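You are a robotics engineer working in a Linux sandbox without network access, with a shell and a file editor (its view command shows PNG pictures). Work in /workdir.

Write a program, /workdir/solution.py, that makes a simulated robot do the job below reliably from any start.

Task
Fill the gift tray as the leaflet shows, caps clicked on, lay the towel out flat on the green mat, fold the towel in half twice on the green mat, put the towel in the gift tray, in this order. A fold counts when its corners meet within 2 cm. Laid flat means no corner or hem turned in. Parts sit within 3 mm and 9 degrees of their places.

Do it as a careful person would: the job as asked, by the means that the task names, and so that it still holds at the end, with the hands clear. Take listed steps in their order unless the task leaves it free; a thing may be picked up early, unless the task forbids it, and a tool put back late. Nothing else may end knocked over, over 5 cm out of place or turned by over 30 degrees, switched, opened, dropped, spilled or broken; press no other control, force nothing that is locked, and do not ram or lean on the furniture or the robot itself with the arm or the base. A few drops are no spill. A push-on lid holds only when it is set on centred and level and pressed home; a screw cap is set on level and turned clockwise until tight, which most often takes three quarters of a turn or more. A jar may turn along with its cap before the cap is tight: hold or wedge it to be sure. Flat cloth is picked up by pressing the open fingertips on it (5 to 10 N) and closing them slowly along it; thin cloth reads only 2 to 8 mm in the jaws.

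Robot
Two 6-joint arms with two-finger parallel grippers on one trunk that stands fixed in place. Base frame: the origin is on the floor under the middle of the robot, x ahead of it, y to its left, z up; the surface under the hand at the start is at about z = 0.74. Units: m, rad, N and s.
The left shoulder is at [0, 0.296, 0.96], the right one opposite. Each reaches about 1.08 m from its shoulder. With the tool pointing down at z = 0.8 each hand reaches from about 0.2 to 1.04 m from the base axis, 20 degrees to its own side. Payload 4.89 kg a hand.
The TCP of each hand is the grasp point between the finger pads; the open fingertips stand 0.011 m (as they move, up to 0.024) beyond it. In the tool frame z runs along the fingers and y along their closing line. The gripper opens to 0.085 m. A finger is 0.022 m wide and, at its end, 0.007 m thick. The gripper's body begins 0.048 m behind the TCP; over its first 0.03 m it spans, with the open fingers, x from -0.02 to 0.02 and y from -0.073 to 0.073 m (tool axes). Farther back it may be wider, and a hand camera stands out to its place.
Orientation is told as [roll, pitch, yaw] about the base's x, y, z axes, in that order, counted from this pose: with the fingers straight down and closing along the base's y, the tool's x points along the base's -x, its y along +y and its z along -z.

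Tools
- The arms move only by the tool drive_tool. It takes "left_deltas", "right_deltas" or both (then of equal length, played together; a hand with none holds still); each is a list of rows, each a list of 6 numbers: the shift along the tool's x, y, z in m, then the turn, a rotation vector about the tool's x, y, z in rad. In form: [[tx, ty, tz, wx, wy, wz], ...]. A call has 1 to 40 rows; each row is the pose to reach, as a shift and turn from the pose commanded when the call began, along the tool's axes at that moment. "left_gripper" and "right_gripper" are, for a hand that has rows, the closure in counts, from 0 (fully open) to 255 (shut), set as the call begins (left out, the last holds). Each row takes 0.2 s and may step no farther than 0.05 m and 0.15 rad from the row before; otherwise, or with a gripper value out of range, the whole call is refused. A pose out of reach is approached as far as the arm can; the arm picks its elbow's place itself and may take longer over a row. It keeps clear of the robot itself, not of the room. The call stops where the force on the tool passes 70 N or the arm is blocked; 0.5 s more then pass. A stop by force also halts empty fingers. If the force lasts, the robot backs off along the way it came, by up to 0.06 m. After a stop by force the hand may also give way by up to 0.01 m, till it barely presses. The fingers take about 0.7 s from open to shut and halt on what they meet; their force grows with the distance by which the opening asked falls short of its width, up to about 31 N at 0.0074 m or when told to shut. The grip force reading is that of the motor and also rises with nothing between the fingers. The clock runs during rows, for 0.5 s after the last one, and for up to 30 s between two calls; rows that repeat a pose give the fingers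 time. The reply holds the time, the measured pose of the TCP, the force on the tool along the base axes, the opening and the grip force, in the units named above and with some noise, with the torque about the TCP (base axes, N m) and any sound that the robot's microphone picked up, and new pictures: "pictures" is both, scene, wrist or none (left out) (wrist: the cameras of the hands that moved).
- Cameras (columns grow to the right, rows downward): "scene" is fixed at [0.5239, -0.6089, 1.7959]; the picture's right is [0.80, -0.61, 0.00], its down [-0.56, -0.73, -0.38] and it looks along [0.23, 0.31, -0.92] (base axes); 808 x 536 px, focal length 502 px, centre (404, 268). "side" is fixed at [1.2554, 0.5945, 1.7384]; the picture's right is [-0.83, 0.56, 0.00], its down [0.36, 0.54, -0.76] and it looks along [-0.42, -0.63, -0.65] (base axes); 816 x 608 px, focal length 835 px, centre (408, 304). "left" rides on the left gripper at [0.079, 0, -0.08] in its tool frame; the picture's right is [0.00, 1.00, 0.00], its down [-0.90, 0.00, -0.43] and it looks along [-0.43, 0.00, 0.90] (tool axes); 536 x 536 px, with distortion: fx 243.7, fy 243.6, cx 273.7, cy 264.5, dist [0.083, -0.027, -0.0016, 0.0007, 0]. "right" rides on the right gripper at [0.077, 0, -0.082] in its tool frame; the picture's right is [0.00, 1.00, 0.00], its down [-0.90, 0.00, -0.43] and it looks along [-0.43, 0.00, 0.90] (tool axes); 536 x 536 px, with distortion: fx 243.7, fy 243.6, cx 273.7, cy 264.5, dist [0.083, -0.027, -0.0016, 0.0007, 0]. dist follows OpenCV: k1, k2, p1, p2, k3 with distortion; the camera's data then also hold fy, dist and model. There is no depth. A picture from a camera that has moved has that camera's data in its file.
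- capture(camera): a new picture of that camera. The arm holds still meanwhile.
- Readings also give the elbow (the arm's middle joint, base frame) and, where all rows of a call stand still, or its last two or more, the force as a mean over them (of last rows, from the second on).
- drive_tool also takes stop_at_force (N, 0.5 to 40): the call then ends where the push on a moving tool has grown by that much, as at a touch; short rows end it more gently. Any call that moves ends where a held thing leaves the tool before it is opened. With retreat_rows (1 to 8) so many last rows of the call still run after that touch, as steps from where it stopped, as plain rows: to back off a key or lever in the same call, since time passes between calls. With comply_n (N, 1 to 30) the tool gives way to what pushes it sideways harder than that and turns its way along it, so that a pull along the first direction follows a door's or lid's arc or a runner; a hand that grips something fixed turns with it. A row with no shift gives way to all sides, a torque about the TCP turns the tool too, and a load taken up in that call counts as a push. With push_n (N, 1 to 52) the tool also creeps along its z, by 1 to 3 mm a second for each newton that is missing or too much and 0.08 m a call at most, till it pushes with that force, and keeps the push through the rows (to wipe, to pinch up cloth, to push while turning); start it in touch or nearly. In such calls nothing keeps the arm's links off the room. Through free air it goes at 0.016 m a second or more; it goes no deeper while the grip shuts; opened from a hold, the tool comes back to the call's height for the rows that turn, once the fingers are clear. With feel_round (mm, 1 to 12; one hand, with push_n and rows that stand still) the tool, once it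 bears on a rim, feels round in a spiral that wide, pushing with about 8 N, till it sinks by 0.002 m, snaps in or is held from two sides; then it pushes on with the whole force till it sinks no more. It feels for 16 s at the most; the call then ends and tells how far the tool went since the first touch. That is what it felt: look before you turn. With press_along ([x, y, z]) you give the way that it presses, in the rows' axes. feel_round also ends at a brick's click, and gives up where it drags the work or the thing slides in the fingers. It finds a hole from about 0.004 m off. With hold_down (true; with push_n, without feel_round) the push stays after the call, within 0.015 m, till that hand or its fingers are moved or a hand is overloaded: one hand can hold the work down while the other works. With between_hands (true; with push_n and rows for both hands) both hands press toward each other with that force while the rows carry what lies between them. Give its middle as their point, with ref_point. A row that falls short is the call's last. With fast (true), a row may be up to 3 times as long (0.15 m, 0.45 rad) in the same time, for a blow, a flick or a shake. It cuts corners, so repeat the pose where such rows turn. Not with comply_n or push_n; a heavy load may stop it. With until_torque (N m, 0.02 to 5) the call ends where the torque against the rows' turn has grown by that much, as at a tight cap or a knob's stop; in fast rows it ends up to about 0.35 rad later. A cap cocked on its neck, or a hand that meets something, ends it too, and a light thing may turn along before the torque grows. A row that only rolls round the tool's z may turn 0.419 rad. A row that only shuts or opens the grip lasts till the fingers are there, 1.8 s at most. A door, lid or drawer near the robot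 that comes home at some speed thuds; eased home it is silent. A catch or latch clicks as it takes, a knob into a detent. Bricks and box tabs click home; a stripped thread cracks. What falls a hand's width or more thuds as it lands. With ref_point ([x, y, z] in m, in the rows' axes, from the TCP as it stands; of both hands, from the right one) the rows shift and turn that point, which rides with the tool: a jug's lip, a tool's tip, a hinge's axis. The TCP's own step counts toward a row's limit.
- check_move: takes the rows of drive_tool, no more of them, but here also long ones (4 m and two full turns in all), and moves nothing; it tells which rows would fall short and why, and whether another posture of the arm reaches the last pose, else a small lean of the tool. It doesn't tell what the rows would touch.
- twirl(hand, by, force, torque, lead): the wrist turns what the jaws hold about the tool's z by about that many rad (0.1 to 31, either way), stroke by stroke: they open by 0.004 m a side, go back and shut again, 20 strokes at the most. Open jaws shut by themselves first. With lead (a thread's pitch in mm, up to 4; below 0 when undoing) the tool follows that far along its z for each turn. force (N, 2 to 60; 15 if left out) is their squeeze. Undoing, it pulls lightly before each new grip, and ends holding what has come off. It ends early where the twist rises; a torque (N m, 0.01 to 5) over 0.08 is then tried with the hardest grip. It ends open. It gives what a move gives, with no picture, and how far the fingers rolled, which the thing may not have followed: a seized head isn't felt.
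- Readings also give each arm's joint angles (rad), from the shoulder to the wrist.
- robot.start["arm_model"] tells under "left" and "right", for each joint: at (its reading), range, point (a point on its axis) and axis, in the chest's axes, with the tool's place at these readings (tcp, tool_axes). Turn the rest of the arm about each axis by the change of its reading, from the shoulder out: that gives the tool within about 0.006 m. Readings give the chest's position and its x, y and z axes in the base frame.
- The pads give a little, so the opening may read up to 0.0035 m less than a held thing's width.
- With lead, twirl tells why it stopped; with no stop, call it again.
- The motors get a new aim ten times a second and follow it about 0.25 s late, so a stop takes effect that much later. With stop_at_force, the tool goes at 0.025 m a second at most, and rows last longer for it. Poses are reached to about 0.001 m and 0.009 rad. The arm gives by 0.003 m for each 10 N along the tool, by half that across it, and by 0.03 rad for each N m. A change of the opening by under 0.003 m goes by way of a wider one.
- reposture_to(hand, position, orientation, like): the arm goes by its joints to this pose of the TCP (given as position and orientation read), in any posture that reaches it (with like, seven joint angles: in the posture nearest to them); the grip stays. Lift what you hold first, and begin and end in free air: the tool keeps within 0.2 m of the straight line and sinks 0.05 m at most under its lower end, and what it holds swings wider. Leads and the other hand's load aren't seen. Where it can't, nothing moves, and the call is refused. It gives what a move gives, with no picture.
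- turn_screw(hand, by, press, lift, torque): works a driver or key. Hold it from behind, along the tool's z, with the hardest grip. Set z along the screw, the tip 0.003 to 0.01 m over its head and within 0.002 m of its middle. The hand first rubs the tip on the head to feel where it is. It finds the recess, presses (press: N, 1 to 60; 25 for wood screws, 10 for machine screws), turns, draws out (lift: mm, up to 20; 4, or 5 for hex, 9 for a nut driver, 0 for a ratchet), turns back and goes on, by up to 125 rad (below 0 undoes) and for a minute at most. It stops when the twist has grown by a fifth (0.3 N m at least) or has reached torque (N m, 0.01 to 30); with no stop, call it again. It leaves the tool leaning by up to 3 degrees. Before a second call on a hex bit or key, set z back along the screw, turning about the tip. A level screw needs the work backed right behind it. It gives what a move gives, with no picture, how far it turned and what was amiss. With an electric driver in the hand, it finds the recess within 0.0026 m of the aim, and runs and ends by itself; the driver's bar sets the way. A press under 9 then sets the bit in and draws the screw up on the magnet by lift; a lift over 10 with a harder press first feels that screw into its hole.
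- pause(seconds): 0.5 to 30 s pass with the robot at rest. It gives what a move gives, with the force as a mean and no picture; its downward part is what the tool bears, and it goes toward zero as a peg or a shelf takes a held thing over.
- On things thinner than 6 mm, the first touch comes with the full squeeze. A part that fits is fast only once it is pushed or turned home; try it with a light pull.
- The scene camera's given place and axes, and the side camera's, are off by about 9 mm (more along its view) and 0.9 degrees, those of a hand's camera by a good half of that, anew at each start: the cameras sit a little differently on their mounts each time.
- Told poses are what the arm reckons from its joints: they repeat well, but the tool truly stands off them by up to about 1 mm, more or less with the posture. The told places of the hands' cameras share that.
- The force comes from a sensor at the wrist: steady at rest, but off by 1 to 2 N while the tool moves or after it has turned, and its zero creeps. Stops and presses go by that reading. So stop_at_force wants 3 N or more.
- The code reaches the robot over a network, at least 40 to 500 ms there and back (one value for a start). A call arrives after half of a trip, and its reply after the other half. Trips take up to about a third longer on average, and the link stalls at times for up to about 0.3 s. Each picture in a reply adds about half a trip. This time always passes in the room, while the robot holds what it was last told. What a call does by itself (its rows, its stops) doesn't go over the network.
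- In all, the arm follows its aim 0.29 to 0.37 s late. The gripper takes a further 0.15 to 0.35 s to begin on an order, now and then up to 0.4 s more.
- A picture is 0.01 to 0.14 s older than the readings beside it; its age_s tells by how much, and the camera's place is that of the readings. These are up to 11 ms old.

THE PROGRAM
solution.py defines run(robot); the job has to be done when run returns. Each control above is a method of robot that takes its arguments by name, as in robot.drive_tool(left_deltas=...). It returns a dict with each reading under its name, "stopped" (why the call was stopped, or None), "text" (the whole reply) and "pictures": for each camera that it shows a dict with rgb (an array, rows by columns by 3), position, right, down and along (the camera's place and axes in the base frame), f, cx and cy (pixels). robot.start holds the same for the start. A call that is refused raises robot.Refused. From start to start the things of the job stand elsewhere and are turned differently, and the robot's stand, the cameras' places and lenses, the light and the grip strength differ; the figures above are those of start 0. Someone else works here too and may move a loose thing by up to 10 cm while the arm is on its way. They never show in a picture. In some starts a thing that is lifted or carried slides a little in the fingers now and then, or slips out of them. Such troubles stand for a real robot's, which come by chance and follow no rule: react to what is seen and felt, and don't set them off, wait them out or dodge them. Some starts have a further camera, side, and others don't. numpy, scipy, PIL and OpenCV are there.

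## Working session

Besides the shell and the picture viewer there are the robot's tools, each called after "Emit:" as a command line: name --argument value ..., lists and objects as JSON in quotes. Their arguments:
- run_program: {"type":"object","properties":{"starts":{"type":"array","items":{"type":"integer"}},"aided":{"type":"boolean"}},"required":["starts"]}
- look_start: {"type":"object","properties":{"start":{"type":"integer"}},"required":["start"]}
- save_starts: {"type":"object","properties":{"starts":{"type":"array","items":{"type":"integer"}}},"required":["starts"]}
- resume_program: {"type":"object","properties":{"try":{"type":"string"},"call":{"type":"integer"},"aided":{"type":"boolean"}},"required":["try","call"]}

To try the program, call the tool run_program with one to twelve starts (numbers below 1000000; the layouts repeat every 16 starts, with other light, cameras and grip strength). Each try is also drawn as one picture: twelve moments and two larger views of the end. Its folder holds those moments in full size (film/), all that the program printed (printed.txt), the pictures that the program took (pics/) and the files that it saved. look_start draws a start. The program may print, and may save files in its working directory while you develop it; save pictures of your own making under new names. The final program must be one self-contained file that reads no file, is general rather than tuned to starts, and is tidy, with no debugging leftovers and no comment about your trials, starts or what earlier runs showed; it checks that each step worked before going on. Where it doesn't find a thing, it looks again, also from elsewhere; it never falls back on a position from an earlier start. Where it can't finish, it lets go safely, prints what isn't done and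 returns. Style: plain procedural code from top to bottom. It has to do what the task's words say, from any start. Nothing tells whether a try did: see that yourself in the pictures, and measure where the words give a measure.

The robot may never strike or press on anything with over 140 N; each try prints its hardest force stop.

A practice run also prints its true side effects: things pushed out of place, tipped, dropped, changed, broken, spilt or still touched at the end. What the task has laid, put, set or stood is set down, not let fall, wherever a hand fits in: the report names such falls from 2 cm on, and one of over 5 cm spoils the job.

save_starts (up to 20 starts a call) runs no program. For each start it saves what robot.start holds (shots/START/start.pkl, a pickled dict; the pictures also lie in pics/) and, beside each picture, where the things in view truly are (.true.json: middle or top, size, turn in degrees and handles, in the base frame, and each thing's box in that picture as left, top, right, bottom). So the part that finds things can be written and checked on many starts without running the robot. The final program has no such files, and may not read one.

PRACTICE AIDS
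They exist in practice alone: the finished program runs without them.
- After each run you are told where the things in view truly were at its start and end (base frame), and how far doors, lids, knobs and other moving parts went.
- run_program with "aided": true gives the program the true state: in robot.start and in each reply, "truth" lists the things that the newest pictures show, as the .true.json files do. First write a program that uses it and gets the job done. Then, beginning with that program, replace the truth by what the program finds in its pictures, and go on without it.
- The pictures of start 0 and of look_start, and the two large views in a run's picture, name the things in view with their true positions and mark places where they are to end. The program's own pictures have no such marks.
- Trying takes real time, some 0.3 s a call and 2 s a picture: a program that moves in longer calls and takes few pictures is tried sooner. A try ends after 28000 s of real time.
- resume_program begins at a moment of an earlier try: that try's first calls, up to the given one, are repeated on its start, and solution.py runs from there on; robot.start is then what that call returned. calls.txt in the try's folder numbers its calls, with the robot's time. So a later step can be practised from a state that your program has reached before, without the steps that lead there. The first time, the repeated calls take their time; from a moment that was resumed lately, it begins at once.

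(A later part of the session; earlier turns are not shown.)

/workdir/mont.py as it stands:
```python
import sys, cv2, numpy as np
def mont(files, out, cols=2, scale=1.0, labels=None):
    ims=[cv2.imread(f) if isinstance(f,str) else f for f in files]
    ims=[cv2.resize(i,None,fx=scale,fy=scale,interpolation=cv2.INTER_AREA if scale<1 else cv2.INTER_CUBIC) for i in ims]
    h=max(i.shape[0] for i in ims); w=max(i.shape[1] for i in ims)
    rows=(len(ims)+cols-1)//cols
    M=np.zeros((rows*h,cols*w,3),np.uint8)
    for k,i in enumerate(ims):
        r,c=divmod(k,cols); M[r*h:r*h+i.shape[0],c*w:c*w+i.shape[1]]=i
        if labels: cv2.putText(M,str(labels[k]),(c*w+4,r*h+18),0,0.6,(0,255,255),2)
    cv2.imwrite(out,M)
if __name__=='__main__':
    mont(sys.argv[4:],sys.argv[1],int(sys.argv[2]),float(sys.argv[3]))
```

Emit:
run_program --starts '[0,1,2,3,4,5,6,9]' --aided true

```text
start 0: the program ran to its end; ended at 356 s after 110 calls; force stops 0; side effects: none; picture: runs/010_start0/film.png
truly, at the start (base frame, m): cork insert middle [0.847, -0.646, 0.767], turned 107.0 degrees; mist bottle middle [0.756, -0.546, 0.791], turned 159.0 degrees; balm tin middle [0.651, -0.702, 0.756], turned 46.0 degrees; gift case middle [1.01, -0.596, 0.749], turned -92.0 degrees; gift card middle [0.654, -0.639, 0.777], turned -176.0 degrees; mist cap middle [0.584, -0.561, 0.751], turned -78.0 degrees; balm lid middle [0.684, -0.562, 0.757], turned 59.0 degrees; towel middle [0.761, -0.026, 0.76], its own corners [[0.688, -0.082, 0.77], [0.635, -0.018, 0.743], [0.684, -0.01, 0.757], [0.85, -0.112, 0.75]], 28% lying open; green mat top [0.775, -0.04, 0.74], turned 90.0 degrees; gift tray top [0.753, -0.395, 0.746], turned -90.0 degrees; gift tray middle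 [0.785, -0.395, 0.752], turned -90.0 degrees; gift board middle [0.799, -0.595, 0.75], turned -176.0 degrees
truly, at the end (base frame, m): cork insert middle [0.847, -0.646, 0.767], turned 107.0 degrees; mist bottle middle [0.756, -0.546, 0.791], turned 159.0 degrees; balm tin middle [0.651, -0.702, 0.756], turned 46.0 degrees; gift case middle [1.01, -0.596, 0.749], turned -92.0 degrees; gift card middle [0.654, -0.639, 0.777], turned -176.0 degrees; mist cap middle [0.584, -0.561, 0.751], turned -78.0 degrees; balm lid middle [0.684, -0.562, 0.757], turned 59.0 degrees; towel middle [0.701, -0.048, 0.751], its own corners [[0.645, -0.242, 0.756], [0.719, -0.142, 0.75], [0.871, 0.117, 0.757], [0.608, 0.148, 0.748]], 47% lying open; green mat top [0.775, -0.04, 0.74], turned 90.0 degrees; gift tray top [0.753, -0.395, 0.746], turned -90.0 degrees; gift tray middle [0.785, -0.395, 0.752], turned -90.0 degrees; gift board middle [0.799, -0.595, 0.75], turned -176.0 degrees; gift leaflet middle [1.079, -0.253, 0.873], turned -90.0 degrees

start 1: the program ran to its end; ended at 308 s after 98 calls; force stops 0; side effects: none; picture: runs/010_start1/film.png
truly, at the start (base frame, m): cork insert middle [0.854, -0.766, 0.764], turned 122.0 degrees; mist bottle middle [0.686, -0.744, 0.78], turned -60.0 degrees; balm tin middle [0.899, -0.581, 0.767], turned 97.0 degrees; gift case middle [0.995, -0.568, 0.749], turned -15.0 degrees; gift card middle [0.637, -0.685, 0.777], turned -180.0 degrees; mist cap middle [0.591, -0.591, 0.751], turned -101.0 degrees; balm lid middle [0.83, -0.616, 0.757], turned -142.0 degrees; towel middle [0.741, -0.078, 0.76], its own corners [[0.652, -0.103, 0.772], [0.629, -0.022, 0.743], [0.679, -0.021, 0.751], [0.788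, -0.197, 0.755]], 28% lying open; green mat top [0.775, -0.09, 0.74], turned 90.0 degrees; gift tray top [0.753, -0.445, 0.746], turned -90.0 degrees
truly, at the end (base frame, m): cork insert middle [0.854, -0.766, 0.764], turned 122.0 degrees; mist bottle middle [0.686, -0.744, 0.78], turned -60.0 degrees; balm tin middle [0.899, -0.581, 0.767], turned 97.0 degrees; gift case middle [0.995, -0.568, 0.749], turned -15.0 degrees; gift card middle [0.637, -0.685, 0.777], turned -180.0 degrees; mist cap middle [0.591, -0.591, 0.751], turned -101.0 degrees; balm lid middle [0.83, -0.616, 0.757], turned -142.0 degrees; towel middle [0.775, -0.099, 0.746], its own corners [[0.654, 0.108, 0.743], [0.865, 0.106, 0.743], [0.854, -0.299, 0.743], [0.693, -0.302, 0.743]], 77% lying open; green mat top [0.775, -0.09, 0.74], turned 90.0 degrees; gift tray top [0.754, -0.453, 0.746], turned -92.0 degrees; gift leaflet middle [1.07, -0.32, 0.873], turned -90.0 degrees; gift tray middle [0.786, -0.454, 0.752], turned -92.0 degrees; gift board middle [0.785, -0.65, 0.75], turned -180.0 degrees

start 2: the program ran to its end; ended at 251 s after 86 calls; force stops 0; side effects: none; picture: runs/010_start2/film.png
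truly, at the start (base frame, m): cork insert middle [0.85, -0.686, 0.767], turned -180.0 degrees; mist bottle middle [0.678, -0.644, 0.791], turned -76.0 degrees; balm tin middle [0.79, -0.623, 0.767], turned 26.0 degrees; gift case middle [0.97, -0.621, 0.755], turned 176.0 degrees; gift card middle [0.637, -0.685, 0.777], turned -180.0 degrees; mist cap middle [0.613, -0.74, 0.751], turned 151.0 degrees; balm lid middle [0.728, -0.783, 0.746], turned 163.0 degrees; towel middle [0.742, -0.054, 0.761], its own corners [[0.653, -0.069, 0.771], [0.639, 0.015, 0.743], [0.703, 0.036, 0.782], [0.768, -0.171, 0.752]], 26% lying open; green mat top [0.775, -0.09, 0.74], turned 90.0 degrees; gift tray top [0.753, -0.445, 0.746], turned -90.0 degrees; gift board middle [0.785, -0.65, 0.75], turned -180.0 degrees
truly, at the end (base frame, m): cork insert middle [0.85, -0.686, 0.767], turned -180.0 degrees; mist bottle middle [0.678, -0.644, 0.791], turned -76.0 degrees; balm tin middle [0.79, -0.623, 0.767], turned 26.0 degrees; gift case middle [0.97, -0.621, 0.755], turned 176.0 degrees; gift card middle [0.637, -0.685, 0.777], turned -180.0 degrees; mist cap middle [0.613, -0.74, 0.751], turned 151.0 degrees; balm lid middle [0.728, -0.783, 0.746], turned 163.0 degrees; towel middle [0.78, -0.09, 0.746], its own corners [[0.661, 0.116, 0.743], [0.841, 0.104, 0.756], [0.855, -0.296, 0.743], [0.674, -0.3, 0.743]], 77% lying open; green mat top [0.775, -0.09, 0.74], turned 90.0 degrees; gift tray top [0.753, -0.453, 0.746], turned -91.0 degrees; gift tray middle [0.785, -0.454, 0.752], turned -91.0 degrees; gift leaflet middle [1.087, -0.347, 0.873], turned -88.0 degrees; gift board middle [0.785, -0.65, 0.75], turned -180.0 degrees

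start 3: the program ran to its end; ended at 366 s after 113 calls; force stops 0; side effects: none; picture: runs/010_start3/film.png
truly, at the start (base frame, m): cork insert middle [0.807, -0.712, 0.767], turned -178.0 degrees; mist bottle middle [0.599, -0.689, 0.78], turned -178.0 degrees; balm tin middle [0.794, -0.605, 0.767], turned -1.0 degrees; gift case middle [0.953, -0.647, 0.76], turned 152.0 degrees; gift card middle [0.637, -0.685, 0.777], turned -180.0 degrees; mist cap middle [0.631, -0.764, 0.751], turned 67.0 degrees; balm lid middle [0.771, -0.827, 0.746], turned -163.0 degrees; towel middle [0.765, -0.078, 0.76], its own corners [[0.669, -0.087, 0.769], [0.657, -0.01, 0.743], [0.71, -0.02, 0.754], [0.807, -0.193, 0.744]], 28% lying open; gift tray top [0.753, -0.445, 0.746], turned -90.0 degrees
truly, at the end (base frame, m): cork insert middle [0.807, -0.712, 0.767], turned -178.0 degrees; mist bottle middle [0.599, -0.689, 0.78], turned -178.0 degrees; balm tin middle [0.794, -0.605, 0.767], turned -1.0 degrees; gift case middle [0.953, -0.647, 0.76], turned 152.0 degrees; gift card middle [0.637, -0.685, 0.777], turned -180.0 degrees; mist cap middle [0.631, -0.764, 0.751], turned 67.0 degrees; balm lid middle [0.771, -0.827, 0.746], turned -163.0 degrees; towel middle [0.76, -0.089, 0.746], its own corners [[0.889, 0.113, 0.746], [0.646, 0.121, 0.748], [0.704, -0.28, 0.746], [0.896, -0.29, 0.749]], 82% lying open; green mat top [0.775, -0.09, 0.74], turned 90.0 degrees; gift tray top [0.755, -0.455, 0.746], turned -92.0 degrees; gift tray middle [0.787, -0.457, 0.752], turned -92.0 degrees; gift leaflet middle [1.089, -0.376, 0.873], turned -92.0 degrees; gift board middle [0.785, -0.65, 0.75], turned -180.0 degrees

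start 4: the program ran to its end; ended at 264 s after 87 calls; force stops 0; side effects: none; picture: runs/010_start4/film.png
truly, at the start (base frame, m): cork insert middle [0.773, -0.73, 0.756], turned -167.0 degrees; mist bottle middle [1.022, -0.528, 0.78], turned 139.0 degrees; balm tin middle [1.025, -0.635, 0.756], turned 166.0 degrees; gift case middle [0.95, -0.643, 0.76], turned 103.0 degrees; gift card middle [0.687, -0.635, 0.777], turned -180.0 degrees; mist cap middle [0.633, -0.587, 0.753], turned -98.0 degrees; balm lid middle [0.82, -0.616, 0.757], turned 121.0 degrees; towel middle [0.832, 0.036, 0.761], its own corners [[0.734, -0.079, 0.744], [0.711, 0.072, 0.743], [0.769, 0.104, 0.781], [0.9, -0.063, 0.743]], 29% lying open; green mat top [0.825, -0.04, 0.74], turned 90.0 degrees; gift tray top [0.803, -0.395, 0.746], turned -90.0 degrees
truly, at the end (base frame, m): cork insert middle [0.773, -0.73, 0.756], turned -167.0 degrees; mist bottle middle [1.022, -0.528, 0.78], turned 139.0 degrees; balm tin middle [1.025, -0.635, 0.756], turned 166.0 degrees; gift case middle [0.95, -0.643, 0.76], turned 103.0 degrees; gift card middle [0.687, -0.635, 0.777], turned -180.0 degrees; mist cap middle [0.633, -0.587, 0.753], turned -98.0 degrees; balm lid middle [0.82, -0.616, 0.757], turned 121.0 degrees; towel middle [0.812, -0.045, 0.747], its own corners [[0.722, 0.167, 0.743], [0.951, 0.121, 0.743], [0.941, -0.251, 0.762], [0.682, -0.247, 0.743]], 83% lying open; green mat top [0.825, -0.04, 0.74], turned 90.0 degrees; gift tray top [0.804, -0.401, 0.746], turned -91.0 degrees; gift tray middle [0.836, -0.402, 0.752], turned -91.0 degrees; gift leaflet middle [1.136, -0.277, 0.873], turned -93.0 degrees; gift board middle [0.835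, -0.6, 0.75], turned -180.0 degrees

start 5: the program ran to its end; ended at 253 s after 86 calls; force stops 0; side effects: none; picture: runs/010_start5/film.png
truly, at the start (base frame, m): cork insert middle [0.9, -0.686, 0.767], turned -180.0 degrees; mist bottle middle [0.725, -0.69, 0.791], turned -33.0 degrees; balm tin middle [0.855, -0.754, 0.756], turned 28.0 degrees; gift case middle [1.038, -0.652, 0.749], turned 125.0 degrees; gift card middle [0.687, -0.685, 0.777], turned -180.0 degrees; mist cap middle [0.772, -0.621, 0.762], turned -159.0 degrees; balm lid middle [0.833, -0.587, 0.757], turned 171.0 degrees; towel middle [0.845, -0.15, 0.761], its own corners [[0.759, -0.184, 0.771], [0.726, -0.11, 0.743], [0.779, -0.092, 0.772], [0.89, -0.255, 0.751]], 27% lying open; green mat top [0.825, -0.09, 0.74], turned 90.0 degrees; gift tray top [0.803, -0.445, 0.746], turned -90.0 degrees
truly, at the end (base frame, m): cork insert middle [0.9, -0.686, 0.767], turned -180.0 degrees; mist bottle middle [0.725, -0.69, 0.791], turned -33.0 degrees; balm tin middle [0.855, -0.754, 0.756], turned 28.0 degrees; gift case middle [1.038, -0.652, 0.749], turned 125.0 degrees; gift card middle [0.687, -0.685, 0.777], turned -180.0 degrees; mist cap middle [0.772, -0.621, 0.762], turned -159.0 degrees; balm lid middle [0.833, -0.587, 0.757], turned 171.0 degrees; towel middle [0.807, -0.095, 0.745], its own corners [[0.671, 0.102, 0.743], [0.932, 0.114, 0.743], [0.893, -0.297, 0.743], [0.667, -0.297, 0.743]], 88% lying open; green mat top [0.825, -0.09, 0.74], turned 90.0 degrees; gift tray top [0.804, -0.448, 0.746], turned -91.0 degrees; gift tray middle [0.836, -0.448, 0.752], turned -91.0 degrees; gift board middle [0.835, -0.65, 0.75], turned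 -180.0 degrees; gift leaflet middle [1.127, -0.381, 0.873], turned -88.0 degrees

start 6: the program ran to its end; ended at 288 s after 98 calls; force stops 0; side effects: none; picture: runs/010_start6/film.png
truly, at the start (base frame, m): cork insert middle [0.85, -0.686, 0.767], turned -180.0 degrees; mist bottle middle [0.716, -0.767, 0.78], turned -76.0 degrees; balm tin middle [0.895, -0.754, 0.756], turned 126.0 degrees; gift case middle [0.643, -0.621, 0.76], turned -21.0 degrees; gift card middle [0.637, -0.685, 0.777], turned -180.0 degrees; mist cap middle [0.992, -0.598, 0.751], turned 141.0 degrees; balm lid middle [0.686, -0.719, 0.757], turned 84.0 degrees; towel middle [0.752, -0.051, 0.761], its own corners [[0.66, -0.083, 0.77], [0.633, -0.006, 0.743], [0.69, 0.033, 0.766], [0.804, -0.162, 0.752]], 27% lying open; gift tray top [0.753, -0.445, 0.746], turned -90.0 degrees
truly, at the end (base frame, m): cork insert middle [0.85, -0.686, 0.767], turned -180.0 degrees; mist bottle middle [0.716, -0.767, 0.78], turned -76.0 degrees; balm tin middle [0.895, -0.754, 0.756], turned 126.0 degrees; gift case middle [0.643, -0.621, 0.76], turned -21.0 degrees; gift card middle [0.637, -0.685, 0.777], turned -180.0 degrees; mist cap middle [0.992, -0.598, 0.751], turned 141.0 degrees; balm lid middle [0.686, -0.719, 0.757], turned 84.0 degrees; towel middle [0.74, -0.106, 0.746], its own corners [[0.61, 0.092, 0.743], [0.861, 0.094, 0.743], [0.772, -0.308, 0.743], [0.654, -0.3, 0.746]], 74% lying open; green mat top [0.775, -0.09, 0.74], turned 90.0 degrees; gift tray top [0.753, -0.454, 0.746], turned -92.0 degrees; gift tray middle [0.785, -0.455, 0.752], turned -92.0 degrees; gift board middle [0.785, -0.65, 0.75], turned -180.0 degrees; gift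 leaflet middle [1.086, -0.272, 0.873], turned -91.0 degrees

start 9: the program ran to its end; ended at 325 s after 98 calls; force stops 0; side effects: none; picture: runs/010_start9/film.png
truly, at the start (base frame, m): cork insert middle [0.856, -0.736, 0.762], turned -150.0 degrees; mist bottle middle [0.671, -0.598, 0.791], turned -3.0 degrees; balm tin middle [0.617, -0.568, 0.767], turned 59.0 degrees; gift case middle [0.987, -0.568, 0.749], turned 160.0 degrees; gift card middle [0.637, -0.635, 0.777], turned -180.0 degrees; mist cap middle [0.59, -0.638, 0.753], turned -82.0 degrees; balm lid middle [0.702, -0.754, 0.746], turned 153.0 degrees; towel middle [0.815, -0.017, 0.76], its own corners [[0.709, -0.053, 0.757], [0.699, 0.033, 0.743], [0.747, 0.031, 0.752], [0.891, -0.101, 0.746]], 26% lying open; green mat top [0.775, -0.04, 0.74], turned 90.0 degrees; gift tray top [0.753, -0.395, 0.746], turned -90.0 degrees; gift board middle [0.785, -0.6, 0.75], turned -180.0 degrees
truly, at the end (base frame, m): cork insert middle [0.856, -0.736, 0.762], turned -150.0 degrees; mist bottle middle [0.671, -0.598, 0.791], turned -3.0 degrees; balm tin middle [0.617, -0.568, 0.767], turned 59.0 degrees; gift case middle [0.987, -0.568, 0.749], turned 160.0 degrees; gift card middle [0.637, -0.635, 0.777], turned -180.0 degrees; mist cap middle [0.59, -0.638, 0.753], turned -82.0 degrees; balm lid middle [0.702, -0.754, 0.746], turned 153.0 degrees; towel middle [0.749, -0.052, 0.743], its own corners [[0.6, 0.123, 0.744], [0.868, 0.167, 0.743], [0.884, -0.248, 0.743], [0.62, -0.266, 0.743]], 96% lying open; green mat top [0.775, -0.04, 0.74], turned 90.0 degrees; gift tray top [0.753, -0.404, 0.746], turned -92.0 degrees; gift tray middle [0.785, -0.405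, 0.752], turned -92.0 degrees; gift board middle [0.785, -0.6, 0.75], turned -180.0 degrees; gift leaflet middle [1.082, -0.249, 0.873], turned -90.0 degrees
```

```bash
cd /workdir; python3 tops.py "runs/010_start[0123]/k*towel.pkl" 7 0.7; cp v/a.png v/b.png; python3 tops.py "runs/010_start[4569]/k*towel.pkl" 7 0.7; for s in 0 1 2 3 4 5 6 9; do echo == $s; grep -E "taut|trailing|mover|flat\?|long edge|SLIP|FLAT|GIVE|pinched" runs/010_start$s/log.txt | sed -E 's/real=[0-9]+ //; s/\| ([lr]) \[[^]]*\]/\1/g' | cut -c1-150; done
```

```text
== 0
   flat? [0.1936 0.2432] [0.0506 0.0563 0.0479 0.0247] 0.291
[pinched] t=82.7 stop= l o=0.0101 F=[1.9, 1.8, 6.0] 
   trailing [ 0.671 -0.038  0.743] 0.335 1.65
[pinched] t=122.7 stop= l o=0.0073 F=[1.6, -0.5, 6.2] 
   trailing [ 0.671 -0.118  0.743] 0.414 0.84
[pinched] t=170.5 stop= l o=0.0059 F=[-1.5, 0.1, 7.1] 
   trailing [ 0.742 -0.135  0.743] 0.426 2.2
   mover left [0.1, 0.74]
[pinched] t=204.3 stop= r o=0.0081 F=[0.7, 0.3, 7.3] 
[taut 0.419] t=214.8 stop=row 10 (left hand): the force on the tool changed b l o=0.0053 F=[0.8, -2.1, 0.0] r o=0.0081 F=[0.2, 2.7, 0.2] 
[pinched] t=237.0 stop= l o=0.0045 F=[0.9, 0.6, 7.9] 
[taut 0.349] t=246.1 stop=row 7 (right hand): the force on the tool changed b l o=0.0045 F=[1.1, -1.7, 0.7] r o=0.0081 F=[0.3, 2.7, -0.3] 
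   flat? [0.2515 0.4091] [0.0307 0.0016 0.0036 0.1627] 0.464
   long edge -1 0.3767359706416976 0.4537092272112679
[pinched] t=276.2 stop= r o=0.0059 F=[-0.5, -0.1, 7.6] 
[pinched] t=289.4 stop= l o=0.0045 F=[0.1, -1.4, 6.6] 
[taut 0.354] t=298.7 stop=row 6 (left hand): the force on the tool changed by l o=0.0045 F=[0.2, -2.7, 0.4] r o=0.0053 F=[0.0, 1.7, -0.1] 
   flat? [0.2637 0.3997] [0.0021 0.0013 0.0343 0.1754] 0.539
   long edge -1 0.31372722643710005 0.7676794742522682
[pinched] t=324.0 stop= r o=0.0084 F=[-0.6, -1.3, 7.1] 
[pinched] t=335.9 stop= l o=0.0045 F=[0.1, -1.3, 7.3] 
[taut 0.372] t=345.2 stop=row 8 (right hand): the force on the tool changed b l o=0.0045 F=[0.5, -1.4, -0.6] r o=0.0076 F=[-0.4, 1.8, 0.2] 
GIVEUP the towel does not lie flat
== 1
   flat? [0.2084 0.2291] [0.0135 0.0485 0.0596 0.0643] 0.289
[pinched] t=81.9 stop= l o=0.0104 F=[-1.6, 1.0, 8.1] 
   trailing [ 0.672 -0.113  0.743] 0.359 1.33
[pinched] t=123.0 stop= l o=0.0068 F=[-1.0, 0.8, 7.2] 
   trailing [ 0.756 -0.22   0.743] 0.461 1.62
   mover right [0.8, 0.57]
[pinched] t=157.2 stop= r o=0.0047 F=[0.2, 0.2, 7.2] 
[taut 0.481] t=168.1 stop=row 17 (right hand): the force on the tool changed  l o=0.0029 F=[-0.4, -2.0, -0.3] r o=0.0044 F=[0.3, 2.1, 0.3] 
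[pinched] t=190.3 stop= r o=0.0036 F=[0.5, 1.1, 6.5] 
[taut 0.330] t=199.3 stop=row 6 (right hand): the force on the tool changed b l o=0.0029 F=[-0.5, -2.1, -0.6] r o=0.0036 F=[0.1, 2.2, 0.3] 
   flat? [0.2611 0.429 ] [0.0287 0.0189 0.0202 0.0193] 0.906
   long edge -1 0.2529511669400095 0.3945453505607831
[pinched] t=227.0 stop= r o=0.0068 F=[-1.1, 0.0, 8.0] 
[pinched] t=238.9 stop= l o=0.0052 F=[-1.3, -4.9, 8.0] 
[taut 0.336] t=247.2 stop=row 4 (left hand): the force on the tool changed by l o=0.0052 F=[0.2, -2.4, 0.0] r o=0.0068 F=[-0.1, 2.0, 0.9] 
   flat? [0.2674 0.4172] [0.0102 0.01   0.0136 0.0422] 0.88
   long edge 1 0.12505224749649052 0.19387703792604963
[pinched] t=274.6 stop= r o=0.0065 F=[1.5, -0.4, 6.6] 
[pinched] t=288.6 stop= l o=0.0036 F=[0.8, -2.0, 5.9] 
[taut 0.369] t=297.3 stop=row 6 (right hand): the force on the tool changed b l o=0.0036 F=[0.0, -2.8, -0.2] r o=0.0065 F=[-0.4, 1.7, -0.4] 
GIVEUP the towel does not lie flat
== 2
   flat? [0.1952 0.2264] [0.0115 0.0398 0.0512 0.0551] 0.272
[pinched] t=74.8 stop= l o=0.0056 F=[1.2, 0.2, 6.2] 
   trailing [ 0.773 -0.2    0.743] 0.443 1.65
   mover left [0.42, 0.87]
[pinched] t=103.9 stop= r o=0.0048 F=[0.2, -1.5, 8.0] 
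[taut 0.488] t=114.3 stop=row 17 (left hand): the force on the tool changed b l o=0.0052 F=[0.6, -3.4, 0.3] r o=0.0044 F=[-0.3, 3.1, -0.3] 
[pinched] t=134.4 stop= l o=0.0056 F=[-0.4, -0.3, 7.0] 
[taut 0.342] t=142.8 stop=row 6 (left hand): the force on the tool changed by l o=0.0056 F=[-0.7, -2.6, 0.4] r o=0.0044 F=[-0.8, 1.9, 0.2] 
   flat? [0.2682 0.4196] [0.009  0.0017 0.0153 0.0432] 0.882
   long edge 1 0.1251364479737842 0.16179884155595292
[pinched] t=169.1 stop= r o=0.008 F=[2.0, 0.5, 6.9] 
[pinched] t=182.6 stop= l o=0.004 F=[0.7, -2.0, 6.0] 
[taut 0.371] t=190.6 stop=row 6 (right hand): the force on the tool changed b l o=0.004 F=[0.5, -2.0, -0.3] r o=0.0076 F=[0.5, 2.1, -0.2] 
   flat? [0.242  0.4232] [0.0052 0.0164 0.0358 0.0011] 0.837
   long edge 1 0.49952293086173716 0.7745912149938845
[pinched] t=219.3 stop= r o=0.0072 F=[-1.5, -0.6, 6.1] 
[pinched] t=232.4 stop= l o=0.006 F=[0.7, -1.0, 7.4] 
[taut 0.376] t=241.2 stop=row 7 (right hand): the force on the tool changed b l o=0.0048 F=[0.3, -2.0, -1.0] r o=0.0072 F=[0.6, 3.3, 0.3] 
GIVEUP the towel does not lie flat
== 3
   flat? [0.2096 0.2265] [0.0166 0.0412 0.0642 0.0573] 0.3
[pinched] t=82.7 stop= l o=0.0099 F=[-1.9, -0.7, 7.6] 
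   trailing [ 0.624 -0.089  0.743] 0.349 1.46
[pinched] t=125.1 stop= l o=0.0076 F=[0.4, 0.7, 8.1] 
   trailing [ 0.73  -0.182  0.743] 0.424 1.58
   mover left [0.58, 0.81]
[pinched] t=159.7 stop= r o=0.0049 F=[-1.1, 0.1, 8.5] 
[taut 0.458] t=170.4 stop=row 15 (right hand): the force on the tool changed  l o=0.0046 F=[0.0, -2.7, -0.1] r o=0.0046 F=[0.3, 3.2, -0.3] 
[pinched] t=192.6 stop= l o=0.0042 F=[0.6, -1.3, 7.0] 
[taut 0.334] t=201.8 stop=row 5 (left hand): the force on the tool changed by l o=0.0042 F=[-0.5, -2.9, -0.2] r o=0.0046 F=[0.1, 2.9, -0.4] 
   flat? [0.2691 0.434 ] [0.014  0.0381 0.001  0.1964] 0.566
[pinched] t=233.4 stop= l o=0.0049 F=[0.6, -0.6, 7.4] 
   trailing [ 0.719 -0.195  0.743] 0.437 1.57
   mover left [0.37, 0.93]
[pinched] t=262.9 stop= r o=0.0049 F=[-0.8, 0.0, 6.2] 
[taut 0.490] t=274.1 stop=row 17 (left hand): the force on the tool changed b l o=0.0046 F=[0.5, -2.5, -0.1] r o=0.0049 F=[-0.1, 2.1, -0.7] 
[pinched] t=296.5 stop= l o=0.0046 F=[0.6, 0.7, 6.6] 
[taut 0.310] t=305.7 stop=row 6 (left hand): the force on the tool changed by l o=0.0042 F=[0.2, -1.9, 0.8] r o=0.0049 F=[-0.5, 2.0, -0.6] 
   flat? [0.2654 0.41  ] [0.0084 0.0373 0.0142 0.0056] 0.808
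   long edge 1 0.682439051184224 0.12287215014505956
[pinched] t=333.5 stop= r o=0.0042 F=[1.0, -0.5, 7.1] 
[pinched] t=346.9 stop= l o=0.0046 F=[1.1, -2.3, 7.0] 
[taut 0.355] t=355.4 stop=row 4 (left hand): the force on the tool changed by l o=0.0046 F=[0.0, -2.1, 0.0] r o=0.0042 F=[0.1, 1.9, -0.5] 
GIVEUP the towel does not lie flat
== 4
   flat? [0.2292 0.235 ] [0.075  0.0719 0.007  0.0309] 0.322
[pinched] t=81.0 stop= l o=0.0063 F=[0.2, 0.3, 6.6] 
   trailing [ 0.815 -0.164  0.743] 0.457 1.56
   mover right [0.88, 0.5]
[pinched] t=115.0 stop= r o=0.0049 F=[-0.4, 0.9, 7.2] 
[taut 0.478] t=125.9 stop=row 17 (left hand): the force on the tool changed b l o=0.0046 F=[0.0, -2.3, 0.0] r o=0.0049 F=[0.2, 2.1, -0.3] 
[pinched] t=148.2 stop= r o=0.0046 F=[-1.3, -0.3, 8.0] 
[taut 0.346] t=157.0 stop=row 6 (left hand): the force on the tool changed by l o=0.0046 F=[0.2, -1.9, 0.3] r o=0.0038 F=[-0.3, 2.0, 0.0] 
   flat? [0.2745 0.4233] [0.0092 0.0079 0.0138 0.031 ] 0.96
   long edge -1 0.541413285665296 0.418721383980647
[pinched] t=181.5 stop= r o=0.0049 F=[1.6, 0.6, 6.3] 
[pinched] t=196.3 stop= l o=0.0059 F=[-1.7, -4.7, 6.4] 
[taut 0.346] t=205.2 stop=row 4 (left hand): the force on the tool changed by l o=0.0046 F=[0.1, -2.4, 0.5] r o=0.0046 F=[-0.3, 2.3, -0.1] 
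   flat? [0.2824 0.414 ] [0.0164 0.0085 0.0072 0.029 ] 0.982
   long edge 1 0.239543082115116 0.17274708743147288
[pinched] t=231.4 stop= r o=0.0053 F=[1.0, 0.0, 7.2] 
[pinched] t=245.3 stop= l o=0.0035 F=[0.0, -2.5, 7.2] 
[taut 0.371] t=253.8 stop=row 6 (left hand): the force on the tool changed by l o=0.0035 F=[0.2, -2.5, -0.3] r o=0.0053 F=[-0.4, 2.0, 0.1] 
GIVEUP the towel does not lie flat
== 5
   flat? [0.1963 0.2332] [0.0324 0.0341 0.0474 0.0218] 0.304
[pinched] t=80.3 stop= l o=0.0068 F=[1.3, 0.9, 6.9] 
   trailing [ 0.816 -0.207  0.743] 0.45 1.6
   mover left [0.56, 0.81]
[pinched] t=109.8 stop= r o=0.004 F=[0.6, -0.1, 7.0] 
[taut 0.473] t=120.0 stop=row 17 (right hand): the force on the tool changed  l o=0.0048 F=[0.3, -2.5, -0.1] r o=0.004 F=[-0.6, 2.6, 0.5] 
[pinched] t=141.0 stop= l o=0.0048 F=[0.8, -0.9, 8.6] 
[taut 0.338] t=149.0 stop=row 5 (right hand): the force on the tool changed b l o=0.0044 F=[-0.1, -2.4, -0.3] r o=0.004 F=[0.2, 2.4, 0.7] 
   flat? [0.2614 0.4193] [0.0039 0.0092 0.0116 0.0367] 0.857
   long edge 1 0.3729903877189348 0.2146927904910021
[pinched] t=173.6 stop= r o=0.0075 F=[0.9, 0.4, 6.8] 
[pinched] t=189.2 stop= l o=0.0052 F=[0.9, -1.4, 6.7] 
[taut 0.371] t=197.1 stop=row 6 (right hand): the force on the tool changed b l o=0.0048 F=[-0.2, -2.3, -0.1] r o=0.0072 F=[-0.1, 2.6, 0.1] 
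   flat? [0.2455 0.4178] [0.0021 0.0155 0.0204 0.0017] 0.843
   long edge -1 0.1517725960994784 0.17321478676851812
[pinched] t=224.5 stop= r o=0.0044 F=[-0.3, 0.6, 6.4] 
[pinched] t=235.9 stop= l o=0.0044 F=[-1.1, -1.6, 7.6] 
[taut 0.364] t=243.4 stop=row 5 (right hand): the force on the tool changed b l o=0.0044 F=[0.5, -2.4, -0.3] r o=0.0044 F=[0.0, 2.3, 0.3] 
GIVEUP the towel does not lie flat
== 6
   flat? [0.214  0.2143] [0.0535 0.0589 0.0495 0.0158] 0.272
[pinched] t=76.4 stop= l o=0.0164 F=[-0.3, -1.2, 6.1] 
   trailing [ 0.606 -0.107  0.743] 0.371 0.77
[pinched] t=111.7 stop= l o=0.0148 F=[-1.2, 1.4, 6.9] 
   trailing [ 0.792 -0.221  0.743] 0.464 1.5
   mover right [0.79, 0.67]
[pinched] t=144.8 stop= r o=0.0056 F=[0.3, 0.3, 6.3] 
[taut 0.495] t=155.2 stop=row 16 (left hand): the force on the tool changed b l o=0.0052 F=[0.0, -3.2, -0.3] r o=0.0052 F=[-0.1, 2.6, -0.2] 
[pinched] t=177.1 stop= r o=0.0043 F=[1.2, 0.8, 6.7] 
[taut 0.348] t=185.6 stop=row 6 (left hand): the force on the tool changed by l o=0.0052 F=[-0.3, -3.1, 0.0] r o=0.0043 F=[0.2, 2.7, 0.1] 
   flat? [0.268  0.4138] [0.0129 0.0089 0.0192 0.0051] 0.902
   long edge 1 0.199604663381319 0.13459546584929288
[pinched] t=212.4 stop= r o=0.0052 F=[0.8, 0.3, 7.5] 
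[pinched] t=225.4 stop= l o=0.0043 F=[0.6, -2.1, 7.0] 
[taut 0.363] t=233.3 stop=row 6 (right hand): the force on the tool changed b l o=0.0043 F=[-0.3, -2.5, 0.1] r o=0.0049 F=[-0.2, 2.8, -0.3] 
   flat? [0.2637 0.4214] [0.0183 0.0032 0.0315 0.0052] 0.912
   long edge -1 0.20032952857625624 0.24626511973376317
[pinched] t=260.7 stop= r o=0.0085 F=[-1.2, 1.7, 7.6] 
[pinched] t=270.7 stop= l o=0.004 F=[-1.1, -5.1, 6.2] 
[taut 0.372] t=278.5 stop=row 6 (left hand): the force on the tool changed by l o=0.004 F=[-0.2, -2.8, 0.6] r o=0.0079 F=[-0.1, 2.7, 0.5] 
GIVEUP the towel does not lie flat
== 9
   flat? [0.2053 0.2197] [0.0129 0.0446 0.0569 0.0393] 0.283
[pinched] t=84.9 stop= l o=0.0134 F=[-1.3, 1.5, 7.9] 
   trailing [ 0.764 -0.084  0.743] 0.376 1.52
[pinched] t=128.3 stop= l o=0.0061 F=[-1.3, 0.3, 6.4] 
   trailing [ 0.696 -0.162  0.743] 0.454 1.51
   mover right [0.84, 0.6]
[pinched] t=164.8 stop= r o=0.0064 F=[0.4, -0.1, 6.7] 
[taut 0.483] t=176.9 stop=row 17 (left hand): the force on the tool changed b l o=0.0045 F=[-0.8, -2.8, -0.3] r o=0.0029 F=[0.3, 3.0, -0.3] 
[pinched] t=199.0 stop= r o=0.0048 F=[0.7, -0.1, 6.7] 
[taut 0.338] t=208.4 stop=row 6 (left hand): the force on the tool changed by l o=0.0048 F=[0.0, -3.2, -0.2] r o=0.0048 F=[0.6, 3.0, -0.3] 
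   flat? [0.2694 0.4177] [0.0053 0.0053 0.0162 0.039 ] 0.898
   long edge 1 0.19450780140631016 0.34626323395661246
[pinched] t=235.4 stop= r o=0.008 F=[1.5, -0.4, 6.8] 
[pinched] t=250.2 stop= l o=0.0038 F=[1.6, -2.7, 5.7] 
[taut 0.372] t=259.3 stop=row 6 (right hand): the force on the tool changed b l o=0.0038 F=[0.4, -2.6, -0.7] r o=0.008 F=[-0.6, 2.8, -0.1] 
   flat? [0.2454 0.4197] [0.0061 0.0188 0.0262 0.0018] 0.83
   long edge -1 0.12237504408116989 0.08717185432756752
[pinched] t=289.4 stop= r o=0.0045 F=[0.9, -0.1, 7.0] 
[pinched] t=304.6 stop= l o=0.0061 F=[-0.5, -1.4, 6.7] 
[taut 0.398] t=314.0 stop=row 9 (right hand): the force on the tool changed b l o=0.0029 F=[-0.4, -3.0, 0.2] r o=0.0038 F=[-0.2, 2.8, -0.1] 
GIVEUP the towel does not lie flat
```

View /workdir/v/b.png

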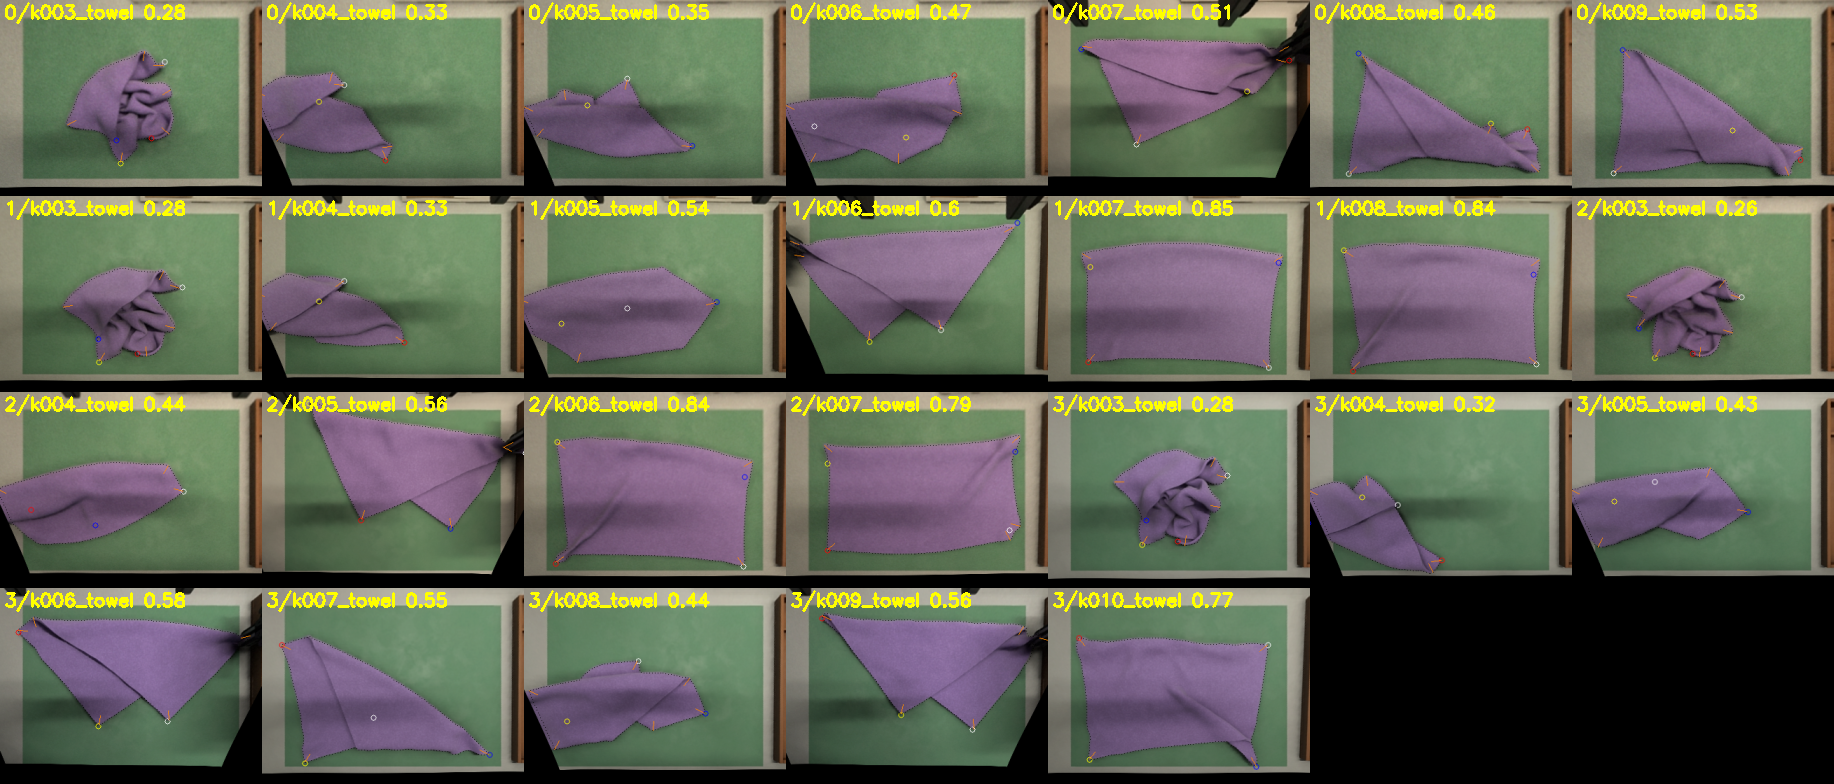

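```bash
cd /workdir; sed -n '/long edge/,$p' runs/010_start2/log.txt | sed -E 's/real=[0-9]+ //; s/ F=\[[^]]*\]//g' | cut -c1-190 | head -40
```

```text
   long edge 1 0.1251364479737842 0.16179884155595292
[pinched] t=169.1 stop= | r [0.8189, -0.2679, 0.7681] o=0.008 
[carried] t=171.6 stop= | l [0.4199, 0.42, 1.06] o=0.0496 | r [0.8169, -0.2679, 0.7995] o=0.0076 
   towel [[0.64, 0.118, 0.764], [0.906, 0.095, 0.743], [0.817, -0.27, 0.776], [0.636, -0.291, 0.743]] 0.8
[pinched] t=182.6 stop= | l [0.8583, 0.0913, 0.7675] o=0.004 
[carried] t=185.1 stop= | l [0.8557, 0.0927, 0.7988] o=0.004 | r [0.8168, -0.2678, 0.7994] o=0.0076 
   towel [[0.647, 0.127, 0.743], [0.877, 0.103, 0.747], [0.817, -0.27, 0.775], [0.636, -0.291, 0.743]] 0.75
[carried] t=188.8 stop= | l [0.7459, 0.0794, 1.0596] o=0.004 | r [0.7477, -0.2594, 1.0596] o=0.0076 
   towel [[0.734, 0.09, 0.83], [0.762, 0.091, 1.005], [0.748, -0.262, 1.036], [0.748, -0.29, 0.871]] 0.24
[taut 0.371] t=190.6 stop=row 6 (right hand): the force on the tool changed b | l [0.7458, 0.0956, 1.0597] o=0.004 | r [0.7474, -0.2751, 1.06] o=0.0076 
   towel [[0.761, 0.088, 0.831], [0.764, 0.096, 1.004], [0.748, -0.277, 1.036], [0.725, -0.316, 0.871]] 0.16
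[carried] t=196.1 stop= | l [0.8648, 0.0987, 0.7738] o=0.004 | r [0.8672, -0.2749, 0.775] o=0.0076 
   towel [[0.646, 0.103, 0.743], [0.841, 0.106, 0.743], [0.868, -0.277, 0.751], [0.689, -0.288, 0.743]] 0.76
   towel [[0.646, 0.103, 0.743], [0.833, 0.103, 0.743], [0.858, -0.301, 0.743], [0.689, -0.288, 0.743]] 0.79
   flat? [0.242  0.4232] [0.0052 0.0164 0.0358 0.0011] 0.837
   long edge 1 0.49952293086173716 0.7745912149938845
[pinched] t=219.3 stop= | r [0.8695, -0.2838, 0.7641] o=0.0072 
[carried] t=221.9 stop= | l [0.4208, 0.4209, 1.0642] o=0.0496 | r [0.8675, -0.2827, 0.7998] o=0.0072 
   towel [[0.645, 0.1, 0.743], [0.833, 0.099, 0.744], [0.869, -0.286, 0.778], [0.691, -0.313, 0.743]] 0.75
[pinched] t=232.4 stop= | l [0.8484, 0.0848, 0.7679] o=0.006 
[carried] t=235.6 stop= | l [0.8478, 0.0819, 0.8002] o=0.0048 | r [0.8675, -0.2825, 0.7996] o=0.0072 
   towel [[0.655, 0.101, 0.744], [0.838, 0.071, 0.779], [0.869, -0.286, 0.778], [0.691, -0.313, 0.743]] 0.7
[carried] t=239.3 stop= | l [0.7471, 0.0803, 1.061] o=0.0048 | r [0.7449, -0.258, 1.0589] o=0.0072 
   towel [[0.748, 0.105, 0.875], [0.737, 0.07, 1.04], [0.747, -0.261, 1.037], [0.761, -0.269, 0.889]] 0.26
[taut 0.376] t=241.2 stop=row 7 (right hand): the force on the tool changed b | l [0.7468, 0.099, 1.0613] o=0.0048 | r [0.7446, -0.2771, 1.0587] o=0.0072 
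   towel [[0.762, 0.108, 0.872], [0.736, 0.088, 1.04], [0.746, -0.281, 1.037], [0.748, -0.285, 0.885]] 0.18
[carried] t=246.7 stop= | l [0.8649, 0.0985, 0.774] o=0.0048 | r [0.8663, -0.2766, 0.7744] o=0.0072 
   towel [[0.702, 0.111, 0.743], [0.855, 0.088, 0.752], [0.868, -0.28, 0.753], [0.68, -0.301, 0.743]] 0.67
GIVEUP the towel does not lie flat
```

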